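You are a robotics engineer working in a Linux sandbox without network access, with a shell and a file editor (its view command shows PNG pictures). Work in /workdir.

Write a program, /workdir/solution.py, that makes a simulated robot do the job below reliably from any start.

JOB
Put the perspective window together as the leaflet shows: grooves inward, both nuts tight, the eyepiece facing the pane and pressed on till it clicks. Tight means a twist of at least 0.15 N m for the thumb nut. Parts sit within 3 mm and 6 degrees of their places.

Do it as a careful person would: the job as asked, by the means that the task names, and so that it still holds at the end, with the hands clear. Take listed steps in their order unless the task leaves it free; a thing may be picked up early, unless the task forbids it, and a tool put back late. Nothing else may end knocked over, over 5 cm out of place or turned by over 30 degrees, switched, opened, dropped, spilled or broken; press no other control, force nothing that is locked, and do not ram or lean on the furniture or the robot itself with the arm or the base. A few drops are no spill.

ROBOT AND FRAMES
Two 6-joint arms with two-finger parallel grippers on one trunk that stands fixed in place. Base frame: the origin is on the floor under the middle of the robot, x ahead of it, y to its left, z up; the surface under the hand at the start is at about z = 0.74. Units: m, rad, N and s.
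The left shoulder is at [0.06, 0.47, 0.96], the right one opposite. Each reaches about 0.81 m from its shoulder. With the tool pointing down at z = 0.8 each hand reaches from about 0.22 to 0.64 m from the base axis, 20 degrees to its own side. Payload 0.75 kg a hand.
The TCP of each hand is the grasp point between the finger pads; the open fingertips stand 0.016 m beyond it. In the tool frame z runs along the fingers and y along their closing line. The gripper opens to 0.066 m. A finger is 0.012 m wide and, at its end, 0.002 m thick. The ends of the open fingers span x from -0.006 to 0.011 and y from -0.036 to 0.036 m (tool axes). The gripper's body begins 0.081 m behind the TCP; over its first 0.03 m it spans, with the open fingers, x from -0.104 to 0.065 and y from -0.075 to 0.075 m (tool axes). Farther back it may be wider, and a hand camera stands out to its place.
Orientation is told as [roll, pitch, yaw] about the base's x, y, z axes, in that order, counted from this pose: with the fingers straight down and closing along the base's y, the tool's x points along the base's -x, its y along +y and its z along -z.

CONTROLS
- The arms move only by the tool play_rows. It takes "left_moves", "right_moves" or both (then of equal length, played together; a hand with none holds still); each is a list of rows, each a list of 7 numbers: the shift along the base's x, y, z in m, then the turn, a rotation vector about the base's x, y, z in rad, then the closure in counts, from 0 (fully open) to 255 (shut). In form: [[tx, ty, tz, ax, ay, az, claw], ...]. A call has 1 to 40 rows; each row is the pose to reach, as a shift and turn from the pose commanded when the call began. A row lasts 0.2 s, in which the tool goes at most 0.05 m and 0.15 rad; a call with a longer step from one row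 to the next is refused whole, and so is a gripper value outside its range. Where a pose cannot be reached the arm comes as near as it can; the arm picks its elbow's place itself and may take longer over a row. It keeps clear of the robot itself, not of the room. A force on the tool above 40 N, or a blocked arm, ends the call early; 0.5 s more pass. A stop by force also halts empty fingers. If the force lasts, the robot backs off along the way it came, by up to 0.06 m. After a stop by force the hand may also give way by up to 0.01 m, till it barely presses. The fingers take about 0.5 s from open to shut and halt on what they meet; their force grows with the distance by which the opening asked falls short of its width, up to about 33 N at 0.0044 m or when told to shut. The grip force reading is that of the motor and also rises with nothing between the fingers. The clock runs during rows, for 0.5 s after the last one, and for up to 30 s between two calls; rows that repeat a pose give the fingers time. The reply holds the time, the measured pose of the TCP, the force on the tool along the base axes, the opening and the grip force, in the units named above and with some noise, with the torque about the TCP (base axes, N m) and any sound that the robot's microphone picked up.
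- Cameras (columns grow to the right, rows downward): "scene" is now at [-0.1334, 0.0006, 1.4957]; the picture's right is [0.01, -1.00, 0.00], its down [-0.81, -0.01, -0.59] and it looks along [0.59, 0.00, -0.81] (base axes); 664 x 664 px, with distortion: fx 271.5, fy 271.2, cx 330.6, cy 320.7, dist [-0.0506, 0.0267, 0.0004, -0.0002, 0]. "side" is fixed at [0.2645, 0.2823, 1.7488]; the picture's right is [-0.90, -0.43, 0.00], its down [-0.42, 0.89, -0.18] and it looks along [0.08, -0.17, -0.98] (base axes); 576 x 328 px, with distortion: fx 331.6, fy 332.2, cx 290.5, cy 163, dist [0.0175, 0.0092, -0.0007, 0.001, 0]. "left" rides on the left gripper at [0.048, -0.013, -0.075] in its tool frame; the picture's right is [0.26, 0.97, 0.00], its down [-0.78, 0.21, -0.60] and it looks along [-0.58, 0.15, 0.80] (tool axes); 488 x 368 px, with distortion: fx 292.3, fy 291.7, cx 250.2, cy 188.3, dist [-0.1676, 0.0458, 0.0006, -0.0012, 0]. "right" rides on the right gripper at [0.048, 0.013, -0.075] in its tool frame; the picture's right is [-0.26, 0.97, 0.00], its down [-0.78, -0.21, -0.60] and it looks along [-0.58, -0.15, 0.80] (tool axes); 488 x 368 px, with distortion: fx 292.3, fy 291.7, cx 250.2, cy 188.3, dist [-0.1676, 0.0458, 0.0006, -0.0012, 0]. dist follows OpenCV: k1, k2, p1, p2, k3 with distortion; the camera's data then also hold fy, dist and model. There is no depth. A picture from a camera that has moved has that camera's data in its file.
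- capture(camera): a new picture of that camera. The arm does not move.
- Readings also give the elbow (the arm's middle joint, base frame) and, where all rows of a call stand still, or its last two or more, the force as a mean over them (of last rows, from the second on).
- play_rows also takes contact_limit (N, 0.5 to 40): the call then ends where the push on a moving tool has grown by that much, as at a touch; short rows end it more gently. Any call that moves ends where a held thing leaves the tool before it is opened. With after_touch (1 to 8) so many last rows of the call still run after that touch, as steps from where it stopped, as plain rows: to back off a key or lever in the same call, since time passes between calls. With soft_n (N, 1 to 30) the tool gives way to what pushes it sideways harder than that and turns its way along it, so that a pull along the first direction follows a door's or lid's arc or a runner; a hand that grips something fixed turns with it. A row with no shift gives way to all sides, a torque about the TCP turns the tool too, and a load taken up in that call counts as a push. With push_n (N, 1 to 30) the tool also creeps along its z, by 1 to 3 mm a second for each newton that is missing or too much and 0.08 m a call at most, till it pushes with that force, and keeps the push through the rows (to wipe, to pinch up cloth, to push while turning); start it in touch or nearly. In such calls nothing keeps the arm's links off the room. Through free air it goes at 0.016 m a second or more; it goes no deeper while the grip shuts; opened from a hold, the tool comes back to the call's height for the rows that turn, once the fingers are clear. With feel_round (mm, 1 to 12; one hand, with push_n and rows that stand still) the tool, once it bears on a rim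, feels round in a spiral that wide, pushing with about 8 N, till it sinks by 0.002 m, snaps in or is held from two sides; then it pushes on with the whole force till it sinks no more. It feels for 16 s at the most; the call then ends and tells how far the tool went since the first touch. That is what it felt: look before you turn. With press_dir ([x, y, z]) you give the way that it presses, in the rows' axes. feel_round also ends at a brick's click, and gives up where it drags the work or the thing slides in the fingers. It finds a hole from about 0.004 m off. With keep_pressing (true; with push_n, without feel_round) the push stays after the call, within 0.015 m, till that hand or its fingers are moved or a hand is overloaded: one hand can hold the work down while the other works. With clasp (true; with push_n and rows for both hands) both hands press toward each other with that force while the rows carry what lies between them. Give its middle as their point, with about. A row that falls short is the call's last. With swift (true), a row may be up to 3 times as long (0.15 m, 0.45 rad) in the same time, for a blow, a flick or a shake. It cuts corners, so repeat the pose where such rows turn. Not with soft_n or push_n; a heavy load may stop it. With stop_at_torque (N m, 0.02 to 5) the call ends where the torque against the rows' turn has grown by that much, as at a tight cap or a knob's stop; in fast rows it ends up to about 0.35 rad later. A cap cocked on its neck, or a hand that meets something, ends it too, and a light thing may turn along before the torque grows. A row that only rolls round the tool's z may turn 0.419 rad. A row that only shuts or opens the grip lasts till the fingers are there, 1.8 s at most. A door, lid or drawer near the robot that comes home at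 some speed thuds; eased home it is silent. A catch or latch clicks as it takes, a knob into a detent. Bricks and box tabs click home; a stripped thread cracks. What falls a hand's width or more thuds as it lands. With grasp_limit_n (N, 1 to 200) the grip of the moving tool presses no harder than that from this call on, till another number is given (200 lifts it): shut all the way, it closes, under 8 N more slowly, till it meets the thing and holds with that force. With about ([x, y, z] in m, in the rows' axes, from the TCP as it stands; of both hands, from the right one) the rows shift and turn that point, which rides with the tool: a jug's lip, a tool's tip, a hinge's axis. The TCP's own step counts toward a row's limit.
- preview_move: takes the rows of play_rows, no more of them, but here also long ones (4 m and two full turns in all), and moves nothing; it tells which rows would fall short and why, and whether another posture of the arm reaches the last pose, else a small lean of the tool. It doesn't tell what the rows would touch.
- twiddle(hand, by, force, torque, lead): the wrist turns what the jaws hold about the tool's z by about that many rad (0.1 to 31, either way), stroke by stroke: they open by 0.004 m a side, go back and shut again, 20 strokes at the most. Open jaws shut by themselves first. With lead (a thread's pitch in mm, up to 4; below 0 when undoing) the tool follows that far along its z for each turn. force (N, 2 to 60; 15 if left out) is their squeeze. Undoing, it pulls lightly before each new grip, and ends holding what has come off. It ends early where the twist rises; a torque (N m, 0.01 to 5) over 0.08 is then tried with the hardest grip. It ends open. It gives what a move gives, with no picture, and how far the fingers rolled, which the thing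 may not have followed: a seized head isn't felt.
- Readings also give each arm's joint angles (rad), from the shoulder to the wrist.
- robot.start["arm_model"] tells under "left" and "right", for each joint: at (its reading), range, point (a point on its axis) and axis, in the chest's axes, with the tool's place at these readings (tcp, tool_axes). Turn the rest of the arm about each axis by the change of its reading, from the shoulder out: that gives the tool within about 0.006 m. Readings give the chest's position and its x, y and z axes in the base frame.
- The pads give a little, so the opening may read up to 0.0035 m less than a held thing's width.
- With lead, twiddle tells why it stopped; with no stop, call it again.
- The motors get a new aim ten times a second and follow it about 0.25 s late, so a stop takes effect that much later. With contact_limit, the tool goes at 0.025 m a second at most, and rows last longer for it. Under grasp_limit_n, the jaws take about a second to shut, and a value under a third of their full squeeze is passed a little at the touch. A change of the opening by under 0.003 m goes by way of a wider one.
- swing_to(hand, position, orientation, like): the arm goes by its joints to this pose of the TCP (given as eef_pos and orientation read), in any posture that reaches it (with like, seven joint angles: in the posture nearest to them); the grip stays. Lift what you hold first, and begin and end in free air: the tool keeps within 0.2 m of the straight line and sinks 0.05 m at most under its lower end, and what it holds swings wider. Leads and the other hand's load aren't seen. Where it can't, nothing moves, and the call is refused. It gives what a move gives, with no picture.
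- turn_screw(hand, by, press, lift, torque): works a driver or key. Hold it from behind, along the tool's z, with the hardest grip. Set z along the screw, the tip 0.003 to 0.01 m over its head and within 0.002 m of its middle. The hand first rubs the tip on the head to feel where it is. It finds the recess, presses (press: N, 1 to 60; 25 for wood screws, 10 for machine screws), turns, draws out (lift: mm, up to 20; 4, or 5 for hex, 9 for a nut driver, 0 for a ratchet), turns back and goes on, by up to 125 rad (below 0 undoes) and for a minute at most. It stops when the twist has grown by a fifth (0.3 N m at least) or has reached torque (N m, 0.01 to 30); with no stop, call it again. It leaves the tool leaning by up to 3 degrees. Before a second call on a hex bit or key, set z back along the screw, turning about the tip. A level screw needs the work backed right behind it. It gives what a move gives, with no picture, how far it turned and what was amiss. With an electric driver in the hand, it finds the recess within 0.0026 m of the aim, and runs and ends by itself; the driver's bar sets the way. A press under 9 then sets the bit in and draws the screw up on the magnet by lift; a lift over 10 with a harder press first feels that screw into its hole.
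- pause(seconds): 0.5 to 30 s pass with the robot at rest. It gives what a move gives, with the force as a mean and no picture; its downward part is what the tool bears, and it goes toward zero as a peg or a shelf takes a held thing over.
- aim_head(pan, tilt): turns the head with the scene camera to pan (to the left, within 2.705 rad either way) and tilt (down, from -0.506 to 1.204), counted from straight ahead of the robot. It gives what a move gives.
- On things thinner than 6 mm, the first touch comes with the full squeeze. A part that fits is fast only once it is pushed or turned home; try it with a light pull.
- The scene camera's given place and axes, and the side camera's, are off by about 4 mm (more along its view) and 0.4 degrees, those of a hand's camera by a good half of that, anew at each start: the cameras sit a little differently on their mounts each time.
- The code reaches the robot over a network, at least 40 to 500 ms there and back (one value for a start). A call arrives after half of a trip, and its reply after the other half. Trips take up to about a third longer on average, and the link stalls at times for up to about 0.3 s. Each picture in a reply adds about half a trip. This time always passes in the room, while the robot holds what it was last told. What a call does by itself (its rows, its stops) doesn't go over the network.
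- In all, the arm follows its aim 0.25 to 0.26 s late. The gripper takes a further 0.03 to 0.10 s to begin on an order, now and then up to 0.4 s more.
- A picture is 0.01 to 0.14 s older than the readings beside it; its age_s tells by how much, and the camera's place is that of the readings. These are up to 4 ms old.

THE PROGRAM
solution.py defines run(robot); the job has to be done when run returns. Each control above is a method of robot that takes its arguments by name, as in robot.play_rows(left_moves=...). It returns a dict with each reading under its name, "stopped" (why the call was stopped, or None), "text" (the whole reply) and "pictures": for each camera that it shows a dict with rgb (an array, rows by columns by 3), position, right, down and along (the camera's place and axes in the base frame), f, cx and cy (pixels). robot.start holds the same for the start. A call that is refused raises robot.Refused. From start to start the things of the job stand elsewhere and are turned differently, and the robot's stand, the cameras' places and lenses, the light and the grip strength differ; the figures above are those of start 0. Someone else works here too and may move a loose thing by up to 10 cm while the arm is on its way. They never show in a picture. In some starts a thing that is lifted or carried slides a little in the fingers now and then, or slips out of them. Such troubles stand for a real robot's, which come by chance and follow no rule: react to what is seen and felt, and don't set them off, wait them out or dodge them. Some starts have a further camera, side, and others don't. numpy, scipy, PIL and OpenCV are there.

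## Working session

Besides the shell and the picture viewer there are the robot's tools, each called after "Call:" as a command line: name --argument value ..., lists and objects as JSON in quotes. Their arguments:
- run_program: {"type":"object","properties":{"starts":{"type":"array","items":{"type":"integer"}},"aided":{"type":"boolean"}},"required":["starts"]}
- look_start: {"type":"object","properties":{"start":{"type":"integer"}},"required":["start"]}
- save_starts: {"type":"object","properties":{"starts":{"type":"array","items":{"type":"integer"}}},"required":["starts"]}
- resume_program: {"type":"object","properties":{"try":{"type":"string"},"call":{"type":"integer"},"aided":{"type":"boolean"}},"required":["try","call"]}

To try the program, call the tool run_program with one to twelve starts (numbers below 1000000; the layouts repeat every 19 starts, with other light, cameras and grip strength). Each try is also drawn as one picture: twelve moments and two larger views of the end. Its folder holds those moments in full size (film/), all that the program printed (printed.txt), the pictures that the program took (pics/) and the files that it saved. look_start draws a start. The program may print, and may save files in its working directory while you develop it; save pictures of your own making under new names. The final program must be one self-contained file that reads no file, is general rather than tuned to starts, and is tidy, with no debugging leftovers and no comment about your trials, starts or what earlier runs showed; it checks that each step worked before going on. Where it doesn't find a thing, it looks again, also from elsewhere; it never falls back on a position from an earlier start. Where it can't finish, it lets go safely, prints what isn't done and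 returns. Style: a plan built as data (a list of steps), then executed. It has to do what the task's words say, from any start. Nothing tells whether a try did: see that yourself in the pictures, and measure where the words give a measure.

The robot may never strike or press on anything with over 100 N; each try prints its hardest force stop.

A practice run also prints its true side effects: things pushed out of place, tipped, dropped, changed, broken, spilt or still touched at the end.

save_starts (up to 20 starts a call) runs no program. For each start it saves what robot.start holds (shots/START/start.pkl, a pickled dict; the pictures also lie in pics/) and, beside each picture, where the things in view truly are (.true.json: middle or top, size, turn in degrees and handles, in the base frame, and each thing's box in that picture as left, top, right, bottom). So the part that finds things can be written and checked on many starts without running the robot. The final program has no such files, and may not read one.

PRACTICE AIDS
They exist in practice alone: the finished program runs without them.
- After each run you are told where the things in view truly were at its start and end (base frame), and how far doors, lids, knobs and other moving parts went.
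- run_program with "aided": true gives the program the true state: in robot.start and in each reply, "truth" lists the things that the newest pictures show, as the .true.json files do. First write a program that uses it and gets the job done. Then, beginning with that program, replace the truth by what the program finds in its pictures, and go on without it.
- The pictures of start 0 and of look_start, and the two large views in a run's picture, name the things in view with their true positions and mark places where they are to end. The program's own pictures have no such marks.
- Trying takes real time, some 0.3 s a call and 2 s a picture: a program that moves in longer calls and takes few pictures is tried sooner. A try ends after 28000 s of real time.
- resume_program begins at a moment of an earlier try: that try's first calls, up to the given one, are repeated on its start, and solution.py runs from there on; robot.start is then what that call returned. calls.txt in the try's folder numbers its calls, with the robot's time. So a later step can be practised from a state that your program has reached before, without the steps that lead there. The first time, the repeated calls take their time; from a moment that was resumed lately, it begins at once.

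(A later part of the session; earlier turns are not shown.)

```bash
cd /workdir; cat src/10_hands.py src/13_plan.py
```

```text
# ---------------------------------------------------------------- taking hold

LEANS = np.arange(-0.9, 0.91, 0.15)


@dataclass
class Handling:
    """How a kind of part is held and put in."""
    height: float  # where it is pinched, above its foot
    depth: float  # and how far beyond the TCP
    widths: tuple  # its width between the fingers, from each side from which it can be pinched
    turns: int  # in how many turns it fits its seat
    lift: float  # how deep it stands in its holder
    entry: float  # how far above its seat it first touches
    corner: tuple = (0.0, 0.0)  # the corner of its foot that goes in first
    tilt: float = 0.0  # by how much that corner is tipped down
    push: float = 3.0  # the force that sends it home

    @property
    def gape(self):
        return max(self.widths) + 0.024

    @property
    def corners(self):
        return np.unique([(a * self.corner[0], b * self.corner[1], 0.0) for a in (1, -1) for b in (1, -1)], axis=0)

    def holds(self):
        """Tool poses in the part's frame."""
        return np.array([pose((0, 0, self.height), tool_axes(yaw, lean)) @ pose((0, 0, -self.depth))
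                         for yaw in yaw_of(turned(len(self.widths))) for lean in LEANS])


HANDLING = {'upright': Handling(0.108, 0.002, (0.020,) * 4, 1, 0.014, TENON, (0.0065, 0.0065), 0.16, 10),
            'pane': Handling(0.09, 0.004, (0.004,) * 2, 2, 0.020, 0.120, (0.0725, 0), 0.06),
            'rail': Handling(0.005, 0.006, (0.020,) * 2, 2, 0.0, 0.021),
            'nut': Handling(0.0115, 0.009, (0.025,) * 10, 10, 0.0, 0.011),
            'post': Handling(0.036, 0.005, (0.016,) * 4, 4, 0.0, TENON, (0.005, 0.005), 0.2, 10),
            'eyepiece': Handling(0.029, 0.008, (0.006, 0.028) * 2, 2, 0.0, 0.010, push=8)}
SEATS = {'first upright': ('upright', flat(-MORTISE_X, MORTISE_Y, BASE_TOP - TENON)),
         'second upright': ('upright', flat(MORTISE_X, MORTISE_Y, BASE_TOP - TENON, np.pi)),
         'pane': ('pane', flat(0, MORTISE_Y, BASE_TOP)),
         'rail': ('rail', flat(0, MORTISE_Y, BASE_TOP - TENON + UPRIGHT_TOP)),
         'first nut': ('nut', flat(STUD_X - MORTISE_X, MORTISE_Y, BASE_TOP - TENON + UPRIGHT_TOP + RAIL_THICK)),
         'second nut': ('nut', flat(MORTISE_X - STUD_X, MORTISE_Y, BASE_TOP - TENON + UPRIGHT_TOP + RAIL_THICK)),
         'post': ('post', flat(0, SIGHT_Y, BASE_TOP - TENON)),
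         'eyepiece': ('eyepiece', flat(0, SIGHT_Y, BASE_TOP - TENON + POST_TOP))}
PORTABLE = ('nut', 'post', 'eyepiece')
TURNING_HEIGHT = 0.0235  # of the TCP above the foot of a nut that it turns


def claw_for(width):
    return int(np.clip(255 * (1 - width / OPEN), 0, 255))


def hover_height(kind):
    """How far above its hold the hand is clear of the part."""
    return np.max(SHAPES[kind].boxes, (0, 1))[2] - HANDLING[kind].height + 0.035


def hand_gaps(tools, width, obstacles, floor=TABLE):
    """For each tool pose, the least gap between the hand and the floor under it or an obstacle."""
    balls = hand_balls(width)
    centres = apply_each(tools, balls[:, :3])
    gaps = centres[..., 2] - floor
    for shape, m in obstacles:
        near = norm(tools[..., :3, 3] - m[:3, 3]) < np.abs(shape.boxes).max() * 1.8 + 0.2
        gaps[near] = np.minimum(gaps[near], shape.distance(apply(inv(m), centres[near])))
    return (gaps - balls[:, 3]).min(-1)


def reach_costs(side, tools, heights):
    return np.max([strain(solve(side, raised(tools, h))) for h in heights], 0)


def neighbour_costs(world, name, tools):
    """A cost for how near the hand comes, open and shut, to things that have nothing to do with a part."""
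    how = HANDLING[world.things[name].kind]
    others = world.obstacles([t.name for t in world.known() if world.root(t.name) == world.root(name)])
    gaps = np.min([hand_gaps(raised(tools, h), width, others, 0) for h in (0, 0.025) for width in (how.gape, min(how.widths))], 0)
    return np.where(gaps > 0.001, 200 * (0.012 - gaps).clip(0), np.inf)


def taking_costs(job, name, side):
    """The cost of each hold for taking a part up."""
    world, thing = job.world, job.world.things[name]
    how = HANDLING[thing.kind]
    if thing.parent in SIDES:
        return np.zeros(len(how.holds))
    tools = world.where(name) @ how.holds
    costs = 0.5 * reach_costs(side, tools, (0, hover_height(thing.kind))) + 0.7 * (1 + tools[..., 2, 2])
    costs += 30 * np.repeat(np.subtract(how.widths, min(how.widths)), len(LEANS))
    some = np.isfinite(costs)
    gaps = np.min([hand_gaps(raised(tools[some], h), how.gape, world.obstacles([name])) for h in (0, 0.025)], 0)
    costs[some] += np.where(gaps > -0.001, neighbour_costs(world, name, tools[some]), np.inf)
    return costs


def tipped(corner, tilt):
    """The turn about a corner of a part's foot that makes it the lowest one."""
    return pose(corner, rot(np.cross(UP, corner) / max(norm(corner), 1e-9) * tilt)) @ pose(-corner)


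@functools.cache
def crowding(seat):
    """For each turn and hold, a cost for how near the hand comes to what has been built by then."""
    (kind, place), home = SEATS[seat], flat(0, 0, TABLE)
    how, built = HANDLING[kind], [('base', np.eye(4)), *list(SEATS.values())[:list(SEATS).index(seat)]]

    def gaps(part, heights):
        tools = (home @ place @ turned(how.turns) @ part)[:, None] @ how.holds
        return np.min([hand_gaps(raised(tools, h), how.gape, [(SHAPES[k], home @ m) for k, m in built]) for h in heights], 0)

    way_in = how.entry + np.array([0, 0.02, 0.04])
    least = np.minimum(gaps(np.eye(4), [0, *way_in]), np.max([gaps(tipped(c, how.tilt), way_in) for c in how.corners], 0))
    return np.where(least > -0.001, 40 * (min(least.max(), 0.012) - least).clip(0), np.inf)


def seating_costs(seat, side, bases):
    """The cost of each turn and hold (last two axes) for putting a part in, with the base at each pose."""
    kind, place = SEATS[seat]
    how = HANDLING[kind]
    tools = (place @ turned(how.turns))[:, None] @ how.holds
    lean = 1 + tools[..., 2, 2]
    costs, usable = np.zeros(bases.shape[:-2] + lean.shape) + lean + crowding(seat), np.isfinite(crowding(seat))
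    costs[..., usable] += reach_costs(side, bases[..., None, :, :] @ tools[usable], (0, how.entry + 0.015))
    if kind == 'upright':
        # It swivels between the pads as it goes in, and the hand has to follow.
        for swivel in span(0.12):
            swung = bases[..., None, :, :] @ tools[usable] @ nudge((0, 0, 0, 0, swivel, 0))
            costs[..., usable] += 0.4 * np.minimum(reach_costs(side, swung, [0]), 1.5)
    return costs


def turning_costs(seat, side, bases):
    """The cost of turning a nut on its stud, for which the hand has to stand upright over it."""
    return reach_costs(side, bases @ pose(SEATS[seat][1][:3, 3] + TURNING_HEIGHT * UP, FINGERS_DOWN), (-0.003, 0.021))


def loose_parts(job, kind):
    return [t.name for t in job.world.known() if t.kind == kind and t.name not in job.fitted.values()]


def pick(job, name, side, hold):
    world, arm, thing = job.world, job.arms[side], job.world.things[name]
    how, before, rest = HANDLING[thing.kind], world.where(name), thing.parent
    job.go(side, raised(before @ hold, hover_height(thing.kind)), claw_for(how.gape))
    seen = job.look(side, name if rest is None else None)
    if name not in seen and rest not in seen:
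        raise Trouble('the %s is not recognised from above' % name)
    if norm(between(before, world.where(name))[3:]) > 0.3:
        raise Trouble('the %s is turned otherwise than it seemed' % name)
    arm.glide(raised(world.where(name) @ hold, 0.002))
    arm.settle(world.where(name) @ hold, 0.0012)
    arm.grip(255, grasp_limit_n=200)
    if not holding(arm, thing.kind):
        raise Trouble('the fingers did not close on the %s' % name)
    world.unsettle(name, arm.tool, (0.0007, 0.002, 0.0005, 0.02, 0.01, 0.03))
    world.hand_over(name, side)
    # Flat pads put a part midway between them and square to them.
    world.fuse(lambda: world.relative(world.frame(name), world.frame(side)), hold,
               np.diag(1 / np.square([1, 0.0005, 1, 0.01, 10, 10 if thing.kind == 'nut' else 0.01])))
    if rest:
        world.loosen(world.root(rest), (0.002, 0.002, 0, 0, 0, 0.02))
    arm.rise(0.025 + (how.entry if rest == 'base' else how.lift))
    job.look(side)
    keep_hold(job, name)


def holding(arm, kind):
    return any(abs(arm.width - width + 0.001) < min(0.003, width / 2) for width in HANDLING[kind].widths)


def keep_hold(job, name):
    thing = job.world.things[name]
    if not holding(job.arms[thing.parent], thing.kind):
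        job.world.lose(name)
        raise Trouble('the %s has slipped out of the fingers' % name)


def set_down(job, name, place):
    world, thing = job.world, job.world.things[name]
    arm, how = job.arms[thing.parent], HANDLING[thing.kind]

    def tool_at(height):
        return raised(place, height) @ inv(world.where(name)) @ arm.tool

    job.go(arm.side, tool_at(0.025))
    keep_hold(job, name)
    job.look(arm.side)
    arm.work([(tool_at(0.004), FREE, 4), (tool_at(-0.001), -1.5 * UP, 5)])
    arm.grip(claw_for(how.gape))
    m = world.where(name)
    world.put(name, None, flat(*m[:2, 3], TABLE, yaw_of(m)), (0.002, 0.002, 0.0002, 0.002, 0.002, 0.05))
    arm.rise(hover_height(thing.kind))


# ---------------------------------------------------------------- the steps

def best_carry(job, name, seat):
    """The easiest way to take a part to a seat: cost, hand and hold."""
    world, kind = job.world, SEATS[seat][0]
    costs = np.array([taking_costs(job, name, side) + seating_costs(seat, side, world.where('base')).min(0) for side in SIDES])
    side, hold = np.unravel_index((costs + job.whim(costs.shape)).argmin(), costs.shape)
    return costs.min(), SIDES[side], HANDLING[kind].holds[hold]


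def fetch(job, seat):
    """Gets a part for the seat into a hand, by way of the table if it has to."""
    world, kind = job.world, SEATS[seat][0]
    for name in loose_parts(job, kind):
        if world.things[name].parent in SIDES:
            return name
    if not work_costs(job, world.where('base')[None])[0] < 4:
        stand_base(job)
    name = min(loose_parts(job, kind), key=lambda name: (min(best_carry(job, name, seat)[0], 9), norm(world.where(name)[:2, 3])))
    for fair in (1.8, 3.0, np.inf):
        examine(job, name)
        cost, side, hold = best_carry(job, name, seat)
        print('carry', name, side, round(cost, 2), hold[:3, 2])  # dev
        if cost < (fair if kind in PORTABLE else np.inf):
            pick(job, name, side, hold)
            return name
        if kind not in PORTABLE:
            break
        move_part(job, name, [seat], world.where('base')[None])
    raise Trouble('the %s cannot be taken to its place' % name)


def fit(job, seat):
    kind, place = SEATS[seat]
    if seat not in job.fitted:
        name, how = fetch(job, seat), HANDLING[kind]
        ways = [Fitting(job, name, seat, home, corner) for home in place @ turned(how.turns) for corner in how.corners]
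        way = min(ways, key=lambda way: way.effort() + job.whim())
        if job.setbacks and way.effort() > 10.5 and kind != 'pane':
            put_aside(job, name)
            raise Trouble('the %s cannot be put in as it is held' % name)
        way.put_in()


def clear_hands(job):
    for side in SIDES:
        job.park(side)


def draw_back(job):
    """Lifts the hands straight off whatever they are at; fingers that hold no part let go first."""
    world = job.world
    for side, arm in job.arms.items():
        for thing in world.carried(side):
            if not holding(arm, thing.kind):
                world.lose(thing.name)
        arm.relax()
        load = world.carried(side)
        if not load and arm.tool[2, 3] < TABLE + 0.2 and arm.width > 0.002:
            arm.grip(claw_for(arm.width + 0.012))
        height = TABLE + 0.2 - min([arm.tool[2, 3]] + [world.where(t.name)[2, 3] for t in load])
        if height > 0:
            arm.play([arm.aim_for(arm.lifted(arm.joints, h)) for h in np.arange(0.01, height + 0.01, 0.01)])
        world.loosen(side, 0.4 * JOINT_ERROR)


def recover(job):
    """Draws the hands back from whatever went wrong and finds what has gone missing."""
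    draw_back(job)
    for thing in job.world.known():
        if thing.parent is None:
            job.world.loosen(thing.name, (0.003, 0.003, 0, 0, 0, 0.02))
    job.survey()


def let_go(job):
    """Sets down what is still in a hand and takes the hands away."""
    draw_back(job)
    for side in SIDES:
        for thing in job.world.carried(side):
            put_aside(job, thing.name)
    clear_hands(job)


@dataclass(frozen=True)
class Step:
    title: str
    action: callable
    seat: str = None


PLAN = [Step('find the parts', Job.survey),
        Step('set the base within reach', stand_base),
        Step('stand the first upright in the base', fit, 'first upright'),
        Step('stand the second upright in the base', fit, 'second upright'),
        Step('slide the pane down the grooves', fit, 'pane'),
        Step('lay the rail over the studs', fit, 'rail'),
        Step('start the first nut', fit, 'first nut'),
        Step('tighten the first nut', tighten, 'first nut'),
        Step('start the second nut', fit, 'second nut'),
        Step('tighten the second nut', tighten, 'second nut'),
        Step('stand the post in the base', fit, 'post'),
        Step('press the eyepiece on', fit, 'eyepiece'),
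        Step('take the hands away', clear_hands)]
ATTEMPTS = 7


def pending(job):
    """The steps still to do; a step whose part has left its seat is among them again."""
    job.done = {step for step in job.done if step.seat is None or step.seat in job.fitted}
    return [step for step in PLAN if step not in job.done]


def attempt(job, step):
    job.setbacks = job.failures[step]
    try:
        if job.upset:
            recover(job)
        job.upset = False
        if step == pending(job)[0]:
            step.action(job, *[step.seat] if step.seat else [])
            job.done.add(step)
    except (Trouble, job.robot.Refused) as trouble:
        print('%s: %s' % (step.title, trouble))
        job.upset = True
        job.failures[step] += 1


def run(robot):
    job = Job(robot)
    while pending(job) and job.failures[pending(job)[0]] < ATTEMPTS:
        attempt(job, pending(job)[0])
    if not pending(job):
        print('The perspective window is put together.')
        return
    print('Not done: %s.' % '; '.join(step.title for step in pending(job)))
    try:
        let_go(job)
    except (Trouble, robot.Refused) as trouble:
        print('The hands are not clear: %s' % trouble)
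```

```bash
cd /workdir; cat src/09_job.py
```

```text
THINGS = ('leaflet', 'base', 'upright holder', 'pane holder', 'rail rest', 'rail', 'upright 1', 'upright 2', 'pane',
          'nut 1', 'nut 2', 'post', 'eyepiece')
KIT = {'upright 1': ('upright holder', flat(0, 0, 0.008, -np.pi / 2)), 'pane': ('pane holder', flat(0, 0, 0.006)),
       'upright 2': ('upright holder', flat(-0.055, 0, 0.008, -np.pi / 2)), 'rail': ('rail rest', flat(0, 0, 0.014))}
GUESSES = {'base': turned(2), 'upright': turned(4), 'post': turned(6, np.pi / 2), 'eyepiece': turned(10, np.pi)}
CREEP = (0.0015, 0.0001, 0.0015, 0.002, 0.025, 0.002)
SLIDE = (0.005, 0.0005, 0.012, 0.015, 0.1, 0.01)
SHOVE = (0.012, 0.012, 0, 0, 0, 0.1)
LOOKOUTS = [(spot, turn) for turn in (0.0, 0.8, -0.8) for spot in
            ((0.52, 0.36), (0.52, 0.08), (0.32, 0.15), (0.33, 0.45), (0.56, -0.12), (0.34, -0.1), (0.5, -0.4))]
PARKED = {'left': (0.3, 0.42, 1.08), 'right': (0.3, -0.42, 1.08)}


class Job:
    def __init__(self, robot):
        self.robot, self.world = robot, World(THINGS)
        self.arms = {side: Arm(self, side) for side in SIDES}
        self.shaken, self.table, self.dismissed = set(), None, []
        self.fitted, self.proud = {}, {}  # for each filled seat its part, and how far that still has to go down
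        self.done, self.failures, self.upset = set(), Counter(), False
        self.chance, self.setbacks, self.clicks = np.random.default_rng(0), 0, 0
        for name, (holder, m) in KIT.items():
            self.world.put(name, holder, m, (0.001, 0.001, 0.0003, 0.008, 0.008, 0.015))
        self.note(robot.start)
        self.lens_bias, self.views = {}, {side: View(side, robot.start['pictures'][side]) for side in SIDES}
        for side in SIDES:
            tool, given = forward(side, self.world.readings[side]), self.views[side].given
            self.world.mounts[side] = pose(LENS[side], tool[:3, :3].T @ given[:3, :3])
            self.lens_bias[side] = given[:3, 3] - apply(tool, LENS[side])
        for arm in self.arms.values():
            arm.relax()

    def whim(self, shape=None):
        """Chance costs that grow with the failures of a step, so that it is not tried the same way each time."""
        return self.chance.random(shape) * 0.3 * self.setbacks

    def note(self, reply):
        self.reply = reply
        for side in SIDES:
            axes = Rotation.from_euler('xyz', reply[side + '_orientation']).as_matrix() @ FINGERS_DOWN
            self.read(side, pose(reply[side + '_eef_pos'], axes))
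            self.world.widths[side] = reply[side + '_width']

    def read(self, side, tool):
        q = solve(side, tool)
        moved = abs(q - self.world.readings.get(side, q))
        self.world.loosen(side, np.sqrt(np.maximum(moved, moved[:5].max())) * JOINT_DRIFT)
        self.world.readings[side] = q

    def call(self, control, **arguments):
        reply = getattr(self.robot, control)(**arguments)
        self.note(reply)
        self.clicks += 'snap' in str(reply.get('heard'))
        for arm in self.arms.values():
            arm.adrift |= bool(reply['stopped'])
        self.shaken |= {side for side in SIDES if side + '_moves' in arguments or arguments.get('hand') == side}
        return reply

    def picture(self, camera):
        return self.take_in(camera, self.robot.capture(camera=camera)['pictures'][camera])

    def take_in(self, camera, picture):
        view = View(camera, picture)
        if camera in SIDES:
            self.read(camera, pose(-self.lens_bias[camera]) @ view.given @ inv(self.world.mounts[camera]))
        self.world.new_picture()
        return view

    def follow(self, view, thing, share=1.0, closely=False):
        """Matches a thing against a picture and takes that in. A close look also tries its other turns."""
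        world, turns = self.world, turned(1)
        if thing.vague and not closely:
            return None
        if closely and (thing.vague or share > 0.55) and not world.carried(thing.name):
            turns = GUESSES.get(thing.kind, turns)
        if closely and thing.parent is None:
            world.loosen(thing.name, (0.002, 0.002, 0, 0, 0, 0.1 if len(turns) > 4 else 0.01))
        tried = [(world.match(view, thing.name, turn), turn, 0.03 * (k == 0)) for k, turn in enumerate(turns)]
        found, turn, _ = max(tried, key=lambda t: merit(t[0]) + t[2] if t[0] else -1)
        if found and found['spread'] > 5 and thing.parent not in SIDES and (share < 0.55 or found['fit'] < 0.5):
            return None
        if found and thing.parent in SIDES and (found['fit'] < 0.65 or not thing.small):
            found = self.widely(view, thing, found, world.where(thing.parent), SLIDE, 0.72 if thing.small else 0.6)
        elif found and thing.parent is None and not thing.vague and found['fit'] < 0.65 and share > 0.55:
            if found['count'] > 0.55 * len(view.outline(thing.shape, found['pose'], ())[0]):
                found = self.widely(view, thing, found, world.where(thing.name), SHOVE, 0.7, turn)
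        if not recognised(found) or found['surprise'] > 14 and thing.name in self.fitted.values():
            return None
        thing.vague = False
        world.turn(thing.name, turn)
        world.accept(view, thing.name, found)
        return found

    def widely(self, view, thing, found, about, sigma, least, turn=np.eye(4)):
        """A thing may have slid or been shoved; the match that allows for it is taken where it is clearly better."""
        world, cov = self.world, self.world.cov.copy()
        world.unsettle(thing.name, about, sigma)
        moved = world.match(view, thing.name, turn)
        if recognised(moved) and moved['fit'] > max(found['fit'] + 0.08, least):
            print('   MOVED', thing.name, between(inv(world.eye(view)[0]) @ world.where(thing.name) @ turn, moved['pose']) * 1000, round(found['fit'], 2), round(moved['fit'], 2))  # dev
            return moved
        world.cov = cov
        return found

    def chart(self, view):
        chart = Chart(view, self.world.eye(view)[0])
        for side in SIDES:
            balls, own = hand_balls(self.world.widths[side]), side == view.camera
            points = balls[:, None, :3] + balls[:, None, 3:] * np.vstack([np.eye(3), -np.eye(3)])
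            parts = np.where(balls[:, 2] < -0.07, 0, np.sign(balls[:, 1]))
            for part in (1, -1) if own else (1, -1, 0):
                chart.cover(apply(self.world.where(side), points[parts == part].reshape(-1, 3)), 0.003 if own else 0.02)
            elbow, wrist, tool, _ = chain(side, self.arms[side].joints)
            for a, b in () if own else ((SHOULDER[side], elbow), (elbow, wrist), (wrist, apply(tool, -0.12 * UP))):
                chart.cover(np.linspace(a, b, 8), 0.06)
        return chart

    def gone(self, chart, thing):
        """Whether the bare table shows where a thing should be."""
        world = self.world
        if thing.parent in SIDES or thing.kind in ('pane', 'leaflet'):
            return False
        m, jac = world.relative(world.eye(chart.view), world.frame(thing.name))
        blur = np.sqrt(np.trace((jac @ world.cov @ jac.T)[:3, :3]) / 2) + norm(m[:3, 3]) / chart.view.focal[0]
        return chart.bare(apply(world.where(thing.name), thing.core)) > 0.15 + 3 * blur / np.median(np.ptp(thing.core, axis=0))

    def find(self, chart, name):
        """Searches a picture for a missing thing with what rides on it."""
        world, view, thing = self.world, chart.view, self.world.things[name]
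        group = [(t, inv(world.where(name)) @ world.where(t.name)) for t in world.things.values() if t is thing or t.parent == name]
        options, sigma = [], (0.005, 0.005, 0.0002, 0.002, 0.002, 0.06)
        for m, score in chart.search(sorted(group, key=lambda member: member[0] is not thing), self.table):
            world.put(name, None, m, sigma)
            found = world.match(view, name)
            options.append((score + (merit(found) if found else 0), m))
        world.lose(name)
        score, m = max(options, key=lambda option: option[0], default=(0, None))
        if score > (0.7 if view.camera == 'scene' else 0.95 if thing.small else 1.4):
            world.put(name, None, m, sigma)
            thing.vague = thing.kind in ('post', 'eyepiece')
            self.follow(view, thing)
        return [round(float(o[0]), 2) for o in options]  # dev

    def search(self, chart):
        world, covered = self.world, set()
        if self.table is None:
            self.table = chart.patch('table').equations
            world.put('leaflet', None, chart.leaflet(self.table), np.zeros(6))
        for points in self.dismissed:
            chart.cover(points, 0.003)
        for name in world.unfound():
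            chart.back = inv(world.eye(chart.view)[0])
            for thing in set(world.known()) - covered:
                covered.add(thing)
                for box in thing.shape.boxes:
                    chart.cover(apply(world.where(thing.name), list(itertools.product(*zip(*box)))), 0.003)
            self.find(chart, name)

    def look(self, camera, closely=None, overview=False):
        """Takes a picture, follows the known things in it and searches it for the missing ones.

        Gives the matches of those that were recognised. In an overview the large things have to be among them.
        """
        world, view = self.world, self.picture(camera)
        while self.shaken:
            side = self.shaken.pop()
            for thing in world.carried(side):
                world.unsettle(thing.name, world.where(side), CREEP)
        shares = world.in_sight(view)
        plainest = sorted(shares, key=lambda t: (t.parent in SIDES, t.parent is not None, -shares[t] ** 2 * len(t.shape.marks)))
        seen = {t.name: self.follow(view, t, shares[t], t.name == closely) for t in plainest if shares[t] > 0.1}
        seen = {name: found for name, found in seen.items() if found}
        chart, at_work = self.chart(view), not overview and not world.missing()
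        gone = [t.name for t in world.known() if chart.reliable and t.name not in seen and self.gone(chart, t)]
        if overview:
            gone += [t.name for t in shares if t.parent is None and not t.small and shares[t] > 0.7 and t.name not in seen]
        for name in {name if world.root(name) in seen else world.root(name) for name in gone}:
            self.lose(name)
        if gone and at_work:
            raise Trouble('the %s is not where it was' % gone[0])
        if chart.reliable:
            self.search(chart)
        return seen

    def lose(self, name):
        self.world.lose(name)
        self.fitted = {seat: part for seat, part in self.fitted.items() if part != name}

    def survey(self):
        """Looks over the table from the head, sets the hands' cameras by the base, and looks on till nothing is missing."""
        world = self.world
        for side in SIDES:
            self.park(side)
        self.look('scene', overview=True)
        for side in SIDES:
            if world.things['base'].found and not world.carried(side):
                self.park(MATE[side])
                if not any('base' in self.inspect(side, 'base', side, closely=True, afresh=k > 0) for k in range(3)):
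                    raise Trouble('the base is not recognised')
                self.inspect(side, 'base', side, closely=True)
        for (x, y), turn in LOOKOUTS:
            if not world.missing():
                return
            side, spot = 'left' if y > 0 else 'right', np.array([x, y, TABLE])
            postures = self.viewpoints(side, spot, (0.3, 0.36), [turn])
            postures = postures[forward(side, postures)[:, 2, 3] > TABLE + 0.2]
            if len(postures):
                self.park(MATE[side])
                self.arms[side].travel(forward(side, postures[strain(postures).argmin()]), tail=(0, 0))
                self.look(side)
        if world.missing():
            raise Trouble('cannot find the ' + ' and the '.join(world.missing()))

    def park(self, side):
        if norm(self.arms[side].tool[:3, 3] - PARKED[side]) > 0.06:
            self.arms[side].travel(pose(PARKED[side], tool_axes(0.0)), tail=())

    def go(self, side, target, claw=0):
        """Travels to a pose; the other arm makes way if it has to."""
        goal = solve(side, target)
        if self.world.clearance(side, goal, obstacles=())[0] < 0.015 or self.arms[side].route(goal, detours=0) is None:
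            self.park(MATE[side])
        self.arms[side].travel(target, claw)

    def viewpoints(self, side, spot, distances=(0.15, 0.2, 0.26, 0.34), turns=np.arange(-1.5, 1.6, 0.5)):
        """Postures from which a hand's camera looks at a spot."""
        mount, toward, tools = self.world.mount(side), bearing(spot - SHOULDER[side]), []
        for turn, lean in itertools.product(turns, (-0.3, 0.0, 0.3, 0.6)):
            for axes in (tool_axes(toward + turn, lean), tool_axes(toward + turn + np.pi, -lean - 0.9)):
                ray = axes @ mount[:3, :3] @ [0, -0.2, 1]
                tools += [pose(spot - ray / norm(ray) * far - axes @ mount[:3, 3], axes) for far in distances]
        postures = solve(side, np.array(tools))
        return postures[slack(postures) > 0.03]

    def inspect(self, side, name, against, spot=(0, 0, 0), other=None, closely=False, afresh=False):
        """Looks at a spot of a thing from where that tells most about its pose against a hand or another thing."""
        world, arm = self.world, self.arms[side]
        postures = np.vstack([arm.joints, self.viewpoints(side, apply(world.where(name), spot))])
        postures = postures[world.clearance(side, postures, other=other) > 0.025]
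        if afresh:
            postures = postures[norm(postures - arm.joints) > 0.4]
        postures = postures[::1 + len(postures) // 60]
        costs = [np.sqrt(world.foresee(self.views[side], q, name, against) @ [1, 1, 0.3, 0.002, 0.002, 0.002])
                 * (1 + 0.06 * norm(q - arm.joints)) for q in postures]
        for q in postures[np.argsort(costs)[:8]]:
            there = abs(q - arm.joints).max() < 1e-6
            if there or arm.route(q) is not None:
                if not there:
                    arm.travel(forward(side, q), tail=(0, 0))
                return self.look(side, name if closely else None)
        return {}
```

```bash
cd /workdir; cat src/12_layout.py; cat src/07_arm.py
```

```text
# ---------------------------------------------------------------- making room and bringing things within reach

BASE_HALF = np.array([0.105, 0.078])
TIP = 0.016 * UP  # the fingertips, in the tool's frame
SQUEEZE = 5.0
OVERHANG = 0.006


def overhang(job, bases):
    return -inset(job.table, apply_each(bases, grid((-1, 2, 2), (-1, 2, 2), (0, 1)) * [*BASE_HALF, 0])).min(-1)


def slide(job, start, ends, shares):
    """Poses of the base (share, end) on its way, which swerves where a corner would pass over the table's front edge."""
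    shares = np.reshape(shares, (-1, 1))
    x, y = (start[i, 3] + shares * (ends[..., i, 3] - start[i, 3]) for i in (0, 1))
    yaw = yaw_of(start) + shares * wrap(yaw_of(ends) - yaw_of(start))
    allowed = np.maximum(OVERHANG, overhang(job, start) * (1 - shares))
    return flat(x + (overhang(job, flat(x, y, TABLE, yaw)) - allowed).clip(0), y, TABLE, yaw)


def base_gaps(bases, points):
    """Distance of each point from the base's outline, for each pose of the base."""
    local = (points[:, :2] - bases[..., None, :2, 3]) @ bases[..., :2, :2]
    return norm((abs(local) - BASE_HALF).clip(0))


def footprint(world, name):
    points = apply(world.where(name), world.things[name].shape.skin(0.02))
    return np.unique(points[:, :2].round(2), axis=0)


def strangers(job):
    """What stands on the table apart from the base."""
    return [t for t in job.world.known() if job.world.root(t.name) != 'base' and t.parent not in SIDES]


def movable(job):
    """The small parts that a hand could take out of the way."""
    return [t for t in strangers(job) if t.kind in PORTABLE and min(taking_costs(job, t.name, side).min() for side in SIDES) < 3]


def work_costs(job, bases):
    """How hard the remaining steps are with the base at each pose."""
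    total = np.zeros(len(bases))
    for seat in sorted(set(SEATS) - set(job.fitted), key=lambda seat: SEATS[seat][0] != 'nut'):
        kind, some, options = SEATS[seat][0], total < 6, []
        for side in SIDES:
            taking = np.min([taking_costs(job, name, side) for name in loose_parts(job, kind)], 0)
            taking = np.minimum(taking, 0.5) if kind in PORTABLE else taking
            if kind == 'nut':
                options.append(turning_costs(seat, side, bases[some]) + taking.min())
            elif np.isfinite(taking).any():
                options.append((seating_costs(seat, side, bases[some]) + taking).min((1, 2)))
        total[some] += np.min(options, 0) if options else np.inf
    return total


def choose_stand(job):
    """Where the base should stand, or None if it stands well enough."""
    world, now = job.world, job.world.where('base')
    x, y, yaw = grid((0.3, 0.54, 0.02), (-0.2, 0.21, 0.025), (0, 6.2, np.pi / 12)).T
    bases = flat(x, y, TABLE, yaw)
    swing = abs(wrap(yaw - yaw_of(now)))
    costs = 0.7 + 0.5 * job.setbacks + 3 * norm(bases[:, :2, 3] - now[:2, 3]) + 0.3 * swing + 0.4 * (swing > 1.3)
    costs += np.where(overhang(job, bases) > OVERHANG, np.inf, 20 * (overhang(job, bases) + 0.02).clip(0))
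    small = movable(job)
    for thing in strangers(job):
        some, points = np.isfinite(costs), footprint(world, thing.name)
        gaps = base_gaps(slide(job, now, bases[some], np.linspace(0.15, 1, 6)), points).min((0, 2))
        if thing in small:
            costs[some] += 0.5 * (gaps < 0.035)
        else:
            least = min(0.02, base_gaps(now, points).min() - 0.003)
            costs[some] += np.where(gaps < least, np.inf, 20 * (0.04 - gaps).clip(0))
    some = np.isfinite(costs)
    bases = np.concatenate([[now], bases[some]])
    costs = np.r_[200 * max(overhang(job, now) - 0.018, 0), costs[some]]
    costs += work_costs(job, np.concatenate([[now], pose((0.008, 0, 0)) @ bases[1:]]))
    if not np.isfinite(costs.min()):
        raise Trouble('there is no place for the base from which the parts are within reach')
    print('stand', costs[0], costs.min(), bases[costs.argmin()][:2, 3] * 1000, np.degrees(yaw_of(bases[costs.argmin()])))  # dev
    return bases[costs.argmin()] if costs.argmin() else None


@dataclass
class Pinch:
    """How the shut fingers of one hand bear on an edge of the base."""
    side: str
    line: np.ndarray  # a frame on the base, whose y axis runs out through both fingertips
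    reach: float  # where on that axis the edge is
    swivel: float
    lean: float

    def tools(self, bases, gap):
        tools = bases @ self.line @ pose((0, self.reach + np.sign(self.reach) * gap, 0.011))
        tools[..., :3, :3] = tool_axes(bearing(tools[..., :3, 3] - SHOULDER[self.side]) + self.swivel, self.lean)
        return tools @ pose(-TIP)


def choose_pinch(job, goal):
    """How two hands can slide the base toward a goal: the pose reached and the two pinches."""
    world, now, options = job.world, job.world.where('base'), []
    others = world.obstacles(['base'] + [t.name for t in movable(job)])

    def cost(pinch, way):
        tools = pinch.tools(way, 0.01)
        gap = hand_gaps(tools, 0, others, TABLE - 0.01).min()
        if gap < 0.003 or hand_gaps(tools[:1], 0, [(SHAPES['base'], now)], 0) < -0.003:
            return np.inf
        return reach_costs(pinch.side, tools, (0, 0.05)).max() + abs(pinch.lean - 0.35) + 0.3 * abs(pinch.swivel) + 40 * max(0.01 - gap, 0)

    for share, k, offset in itertools.product((1, 0.8, 0.6, 0.45, 0.3), range(4), (0, 0.55, -0.55)):
        way, line = slide(job, now, goal, np.linspace(0, share, 5))[:, 0], turned(4)[k] @ pose((offset * BASE_HALF[k % 2], 0, 0))
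        slant = 1 - (way @ line)[:, 1, 1].min()
        total = 3 * (1 - share) + slant + 0.4 * abs(offset)
        if slant < 0.7 and total < min([option[0] for option in options], default=np.inf):
            pinches = [min((Pinch(side, line, sign * BASE_HALF[1 - k % 2], swivel, lean) for swivel in (0, 0.6, -0.6)
                            for lean in (0.15, 0.35, 0.55, 0.75)), key=lambda pinch: cost(pinch, way))
                       for side, sign in zip(SIDES, (1, -1))]
            left, right = (solve(pinch.side, pinch.tools(way[::2], 0)) for pinch in pinches)
            if all(world.clearance('left', a, 0, obstacles=(), other=[b]) > -0.005 for a, b in zip(left, right)):
                options.append((total + sum(cost(pinch, way) for pinch in pinches), way[-1], pinches))
    if not np.isfinite(min([option[0] for option in options], default=np.inf)):
        raise Trouble('the hands cannot get at the base to move it')
    return min(options, key=lambda option: option[0])[1:]


def slide_base(job, end, pinches):
    """Pinches the base between the shut fingers of both hands and slides it over the table."""
    world, line, forces = job.world, pinches[0].line, dict.fromkeys(SIDES, FREE)

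    def both(legs):
        """Leads both hands through legs of (pose of the base, gap, squeeze, rows)."""
        moves = {}
        for p in pinches:
            arm = job.arms[p.side]
            own = [(p.tools(m, gap), -np.sign(p.reach) * squeeze * (m @ line)[:3, 1], rows) for m, gap, squeeze, rows in legs]
            aims = arm.lead(own, TIP, forces[p.side])
            moves[p.side + '_moves'], forces[p.side] = arm.rows(aims + aims[-1:]), own[-1][1]
        if job.call('play_rows', **moves)['stopped']:
            raise Trouble('the hands were stopped at the base')

    def felt():
        """Where the base is by the fingertips, and by how much they are too close for holding it."""
        left, right = (apply(job.arms[side].tool, TIP) for side in SIDES)
        middle = flat(*(left + right)[:2] / 2, TABLE, bearing(left - right) - np.pi / 2)
        return middle @ inv(line), 2 * pinches[0].reach - norm(left - right)

    for p in pinches:
        job.arms[p.side].travel(raised(p.tools(world.where('base'), 0.012), 0.05))
    if not [side for side in SIDES if 'base' in job.look(side)] and 'base' not in job.look('scene'):
        raise Trouble('the base is not recognised from above')
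    now = world.where('base')
    for p in pinches:
        job.arms[p.side].grip(255)
        job.arms[p.side].glide(raised(p.tools(now, 0.01), 0.003))
        job.arms[p.side].settle(p.tools(now, 0.01), 0.003, tries=2)
        if job.arms[p.side].tool[2, 3] > p.tools(now, 0.01)[2, 3] + 0.007:
            raise Trouble('the fingers do not get down beside the base')
    world.loosen('base', (0.008, 0.008, 0, 0, 0, 0.08))
    both([(now, 0.002, 0, 4), (now, 0, SQUEEZE, 8)])
    far = np.inf
    for _ in range(4):
        now, short = felt()
        miss = between(now, end)
        print('   felt', now[:2, 3] * 1000, round(np.degrees(yaw_of(now))), miss[[0, 1, 5]] * 1000, round(short * 1000, 1), np.array([apply(a.tool, TIP)[2] for a in job.arms.values()]) * 1000, job.reply['left_force'], job.reply['right_force'])  # dev
        before, far = far, norm(miss[:2]) + 0.1 * abs(miss[5])
        if far > max(0.025, before - 0.003):
            raise Trouble('the base does not slide')
        if far < 0.007 or short > 0.012:
            break
        # The base trails behind the hands, so they aim a little beyond.
        shares = np.arange(0.007, far + 0.014, 0.007)[:20] / far
        both([(m, 0, SQUEEZE, 1) for m in slide(job, now, end, shares)[:, 0]])
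    now = felt()[0]
    world.put('base', None, now, (0.008, 0.008, 0.0002, 0.002, 0.002, 0.08))
    both([(now, 0, 0, 6), (now, 0.012, 0, 3), (raised(now, 0.05), 0.015, 0, 5)])
    for side in SIDES:
        job.park(side)
    if 'base' not in job.look('scene', overview=True) or world.missing():
        job.survey()


def free_spots(job, name, bases, avoid=()):
    """Spots on the table that are clear of everything but a part itself, and the room round each."""
    spots = grid((0.2, 0.62, 0.025), (-0.5, 0.51, 0.025), (TABLE, 1))
    others = np.vstack([*avoid, *(footprint(job.world, t.name) for t in strangers(job) if t.name != name)])
    room = np.minimum(cdist(spots[:, :2], others).min(1), base_gaps(bases, spots).min(0))
    free = (room > 0.05) & (inset(job.table, spots) > 0.035)
    return spots[free], room[free]


def move_part(job, name, seats, bases, avoid=()):
    """Sets a small part down where it is out of the way of the base and easy to take to one of the seats."""
    world, kind = job.world, job.world.things[name].kind
    spots, room = free_spots(job, name, bases, avoid)
    places = flat(spots[:, :1], spots[:, 1:2], TABLE, np.arange(0, 6.2, np.pi / 4))
    base = 0.5 * norm(spots - world.where(name)[:3, 3]) + 8 * (0.09 - room).clip(0)
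    taking = {side: taking_costs(job, name, side) for side in SIDES}
    later = {side: np.min([seating_costs(seat, side, bases[-1]).min(0) for seat in seats], 0) for side in SIDES}
    reach = {side: 0.5 * reach_costs(side, places[:, :, None] @ HANDLING[kind].holds, (0, hover_height(kind))) for side in SIDES}
    onward = np.min([reach[side] + np.minimum(later[side], 1.5 + later[side].min()) for side in SIDES], (0, 3)).clip(0, 6)
    costs = np.array([reach[side] + 2 * taking[side] + (base[:, None] + onward)[..., None] for side in SIDES])
    for k in np.argsort(costs, None)[:300]:
        s, spot, turn, hold = np.unravel_index(k, costs.shape)
        tool = places[spot, turn] @ HANDLING[kind].holds[hold]
        if np.isfinite(costs.flat[k]) and neighbour_costs(world, name, tool[None])[0] < 0.5:
            print('move', name, SIDES[s], places[spot, turn][:2, 3] * 1000, costs.flat[k], onward[spot, turn])  # dev
            pick(job, name, SIDES[s], HANDLING[kind].holds[hold])
            return set_down(job, name, places[spot, turn])
    raise Trouble('there is no way to move the %s' % name)


def put_aside(job, name):
    """Sets a held part down on a free spot of the table."""
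    world, side = job.world, job.world.things[name].parent
    spots, room = free_spots(job, name, world.where('base')[None])
    places = flat(spots[:, :1], spots[:, 1:2], TABLE, yaw_of(turned(8)))
    tools = places @ inv(world.where(name)) @ world.where(side)
    costs = reach_costs(side, tools, (0, 0.05)) - 30 * room.clip(0, 0.12)[:, None]
    set_down(job, name, places.reshape(-1, 4, 4)[costs.argmin()])


def examine(job, name):
    """A close look at a part from the nearer hand; what only seemed to be that part is dismissed."""
    world, thing = job.world, job.world.things[name]
    for side in sorted(SIDES, key=lambda side: norm(world.where(name)[:3, 3] - SHOULDER[side])):
        job.park(MATE[side])
        seen = job.inspect(side, name, side, (0, 0, HANDLING[thing.kind].height), closely=True)
        if name in seen or thing.parent in seen:
            return
    if thing.vague:
        job.dismissed.append(apply(world.where(name), thing.core))
    world.lose(name)
    raise Trouble('the %s is not recognised from close by' % name)


def stand_base(job):
    """Brings the base to where the hands can do the remaining steps."""
    world = job.world
    for _ in range(8):
        goal = choose_stand(job)
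        if goal is None:
            return
        end, pinches = choose_pinch(job, goal)
        way = slide(job, world.where('base'), goal, np.linspace(0, 1, 10))[:, 0]
        tips = np.concatenate([p.tools(slide(job, way[0], end, np.linspace(0, 1, 8))[:, 0], gap) for p in pinches for gap in (0, 0.02)])
        for thing in movable(job):
            m = world.where(thing.name)
            if base_gaps(way[1:], m[None, :3, 3]).min() < 0.04 or hand_gaps(tips, 0, [(thing.shape, m)], 0).min() < 0.015:
                examine(job, thing.name)
                seats = [seat for seat in SEATS if SEATS[seat][0] == thing.kind and seat not in job.fitted]
                move_part(job, thing.name, seats, way, apply_each(tips, np.outer((0.016, -0.04), UP))[..., :2])
        for side in SIDES:
            job.park(side)
        slide_base(job, end, pinches)
    raise Trouble('the base does not get to where it is needed')


# ---------------------------------------------------------------- moving

STICTION = np.array([0.0055, 0.014, 0.006, 0.003, 0.004, 0.007])
STIFFNESS = np.array([45.0, 210.0, 225.0, 14.0, 40.0, 12.0])
DITHER = (0, -1.5, 1.25, -1.0, 0.75, -0.5, 0.25, 0, 0)  # the first and widest swing goes upward
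FREE = np.zeros(3)


class Arm:
    """Drives one arm to true poses, against the sag, give and friction of its joints."""

    def __init__(self, job, side):
        self.job, self.side, self.world = job, side, job.world
        self.claw, self.aim, self.trim = 0, None, np.zeros(6)
        self.adrift = True  # the pose last commanded is known only roughly

    @property
    def joints(self):
        return self.world.readings[self.side] + self.world.offsets(self.side)

    @property
    def tool(self):
        return self.world.where(self.side)

    @property
    def width(self):
        return self.world.widths[self.side]

    def sag(self, q):
        elbow, wrist, tool, _ = chain(self.side, q)
        levers = np.diff([SHOULDER[self.side], elbow, wrist, tool[:3, 3]], axis=0) @ [np.cos(q[0]), np.sin(q[0]), 0]
        return np.array([0, levers @ [0.055, 0.027, 0.015], levers @ [0, 0.036, 0.015], 0, levers[2] * 0.015, 0])

    def aim_for(self, q):
        return q - self.world.offsets(self.side) - self.sag(q) + self.trim

    def give(self, q, force, point):
        """How far the joints must be led for a point of the tool to push with a force."""
        lever = apply(forward(self.side, q), point)
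        return joint_twists(self.side, q).T @ np.r_[force, np.cross(lever, force)] / STIFFNESS

    def relax(self):
        """Commands the pose in which the arm is, so that the command is known and nothing is pushed."""
        job, self.aim = self.job, self.aim_for(self.joints)
        m = forward(self.side, self.aim)
        angles = Rotation.from_matrix(m[:3, :3] @ FINGERS_DOWN).as_euler('xyz')
        try:
            job.call('swing_to', hand=self.side, position=m[:3, 3].tolist(), orientation=angles.tolist(),
                     like=list(job.reply[self.side + '_joint angles']))
            self.adrift = False
        except job.robot.Refused:
            self.adrift = True

    def rows(self, aims):
        start, self.aim, turn, rows = forward(self.side, self.aim), aims[-1], np.zeros(3), []
        for m in forward(self.side, np.array(aims)):
            short = rotvec(m[:3, :3] @ start[:3, :3].T)
            turn = min(short, short * (1 - 2 * np.pi / max(norm(short), 1e-9)), key=lambda v: norm(v - turn))
            rows.append([*map(float, m[:3, 3] - start[:3, 3]), *map(float, turn), self.claw])
        return rows

    def roll(self, angle, step=0.4, **options):
        """Turns the last joint alone to an angle."""
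        end = np.r_[self.aim[:5], angle]
        aims = np.linspace(self.aim, end, int(abs(angle - self.aim[5]) / step) + 2)[1:]
        reply = self.job.call('play_rows', **{self.side + '_moves': self.rows([*aims, end])}, **options)
        if reply['stopped']:
            self.relax()
        return reply

    def play(self, aims, claw=None, **options):
        """Plays the aims as rows, one for each, or more where the step is too long for one."""
        self.claw = self.claw if claw is None else claw
        postures, last = [], self.aim
        for aim in aims:
            tools = forward(self.side, np.linspace(last, aim, 9))
            shift, turn = norm(np.diff(tools[:, :3, 3], axis=0)), norm(np.diff(tools[:, :3, :3], axis=0).reshape(8, 9))
            count = int(8 * max(shift.max() / 0.044, turn.max() / np.sqrt(2) / 0.135)) + 1
            postures += list(np.linspace(last, aim, count + 1)[1:])
            last = aim
        for first in range(0, len(postures), 40):
            reply = self.job.call('play_rows', **{self.side + '_moves': self.rows(postures[first:first + 40])}, **options)
            if reply['stopped'] or abs(self.aim_for(self.joints) - self.aim).max() > 0.25:
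                self.relax()
                break
        return reply

    def lead(self, legs, point=(0, 0, 0), force=FREE):
        """Aims for legs of (tool pose, force, rows): each joint is led by its friction and by what the force takes."""
        last, q = self.tool, self.joints
        ahead, aims = self.aim - self.aim_for(q) - self.give(q, force, point), []
        for target, push, count in legs:
            for share in np.arange(1, count + 1) / count:
                before, q = q, solve(self.side, blend(last, target, share))
                if slack(q) < -0.12:
                    raise Trouble('a move is out of reach')
                ahead = np.clip(ahead + 4 * (q - before), -STICTION, STICTION)
                aims.append(self.aim_for(q) + ahead + self.give(q, force + (push - force) * share, point))
            last, force = target, push
        return aims

    def work(self, legs, point=(0, 0, 0), force=FREE, **options):
        aims = self.lead(legs, point, force)
        return self.play(aims + aims[-1:], **options)

    def glide(self, target, step=0.01, **options):
        way = between(self.tool, target)
        return self.work([(target, FREE, int(max(norm(way[:3]), 0.2 * norm(way[3:])) / step) + 2)], **options)

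    def rise(self, height):
        heights = np.linspace(0, height, int(height / 0.005) + 3)[1:]
        return self.work([(forward(self.side, self.lifted(self.joints, h, -0.1)), FREE, 1) for h in heights])

    def miss(self, target, point):
        """How far a point of the tool is from where it should be; its height counts for less."""
        return norm((apply(self.tool, point) - apply(target, point)) * (1, 1, 0.6))

    def settle(self, target, within=0.001, point=(0, 0, 0), tries=5, till=lambda: False):
        """Shakes the friction out of the joints, and corrects till the point of the tool is where it should be."""
        q = solve(self.side, target)
        for attempt in range(tries):
            self.play([self.aim_for(q) + k * STICTION for k in DITHER])
            miss = self.miss(target, point)
            if miss < within * (1 + attempt / tries) or till():
                break
            if miss > 0.01:
                self.relax()
                raise Trouble('the %s hand is held up' % self.side)
            if miss > 0.003 and attempt == 0:
                self.relax()
                continue
            trim = (self.trim + 0.4 * (q - self.joints)).clip(-0.04, 0.04)
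            self.trim = trim / max(1, norm(between(target, forward(self.side, q + trim))[:3]) / 0.007)

    def lifted(self, q, height, least=0.0):
        """A posture with the tool higher up, drawn in toward the shoulder as far as reach asks."""
        tool = raised(forward(self.side, q), height)
        inward = np.array([-np.cos(q[0]), -np.sin(q[0]), 0])
        options = solve(self.side, np.array([pose(inward * d) @ tool for d in np.arange(0, 0.2, 0.01)]))
        return options[np.argmax(slack(options) > least)]

    def route(self, goal, width=None, detours=100, slope=0.2):
        """Postures that lead to the goal without touching anything, with any load kept over the table; or None."""
        world, start = self.world, self.joints
        load, obstacles = world.load(self.side), world.obstacles()
        ends = forward(self.side, [start, goal])[:, :3, 3]
        room = world.clearance(self.side, [start, goal], width, load, obstacles)

        def free(a, b):
            postures = np.linspace(a, b, int(abs(a - b) @ [0.55, 0.55, 0.4, 0.25, 0.25, 0.1] / 0.02) + 2)
            places = forward(self.side, postures)[:, :3, 3]
            if load and inset(self.job.table, places).min() < min(0.04, inset(self.job.table, ends).min() - 0.01):
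                return False
            need = np.minimum((room - 0.004 + slope * cdist(places, ends)).min(1), 0.04 if load else 0.025)
            return slack(b) > -0.1 and (world.clearance(self.side, postures, width, load, obstacles) > need).all()

        if free(start, goal):
            return [goal]
        heights = (0.03, 0.06, 0.1, 0.15, 0.2)
        outs = [start] + [q for q in (self.lifted(start, h) for h in heights) if free(start, q)]
        ins = [goal] + [q for q in (self.lifted(goal, h) for h in heights) if free(goal, q)]
        for i, j in sorted(itertools.product(range(len(outs)), range(len(ins))), key=sum)[1:]:
            if free(outs[i], ins[j]):
                return [outs[i], ins[j], goal]
        rng = np.random.default_rng(0)
        for _ in range(detours):
            a, b = outs[rng.integers(len(outs))], ins[rng.integers(len(ins))]
            via = a + (b - a) * rng.random(6) + rng.normal((0, -0.45, 0.1, 0, 0, 0), (0.2, 0.3, 0.3, 0.1, 0.3, 0.3))
            via = via.clip(JOINT_LOW, JOINT_HIGH)
            if free(a, via) and free(via, b):
                return [a, via, b, goal]
        return None

    def travel(self, target, claw=0, tail=DITHER):
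        """Goes to a pose by a free way. An empty hand opens wide, unless it is told otherwise."""
        goal, claw = solve(self.side, target), 255 if self.world.carried(self.side) else claw
        width = max(self.width, OPEN * (1 - claw / 255))
        route = slack(goal) > -0.05 and (self.route(goal, width) or self.route(goal, width, slope=0.04))
        if not route:
            raise Trouble('no free way for the %s arm' % self.side)
        self.trim *= 0.5
        aims = [self.aim_for(q) for q in route]
        reply = self.play(aims + [aims[-1] + k * STICTION for k in tail], claw)
        if reply['stopped']:
            raise Trouble('the %s arm was stopped: %s' % (self.side, reply['stopped']))
        if self.adrift:
            self.relax()

    def grip(self, claw, **options):
        return self.play([self.aim] * 3, claw, **options)
```

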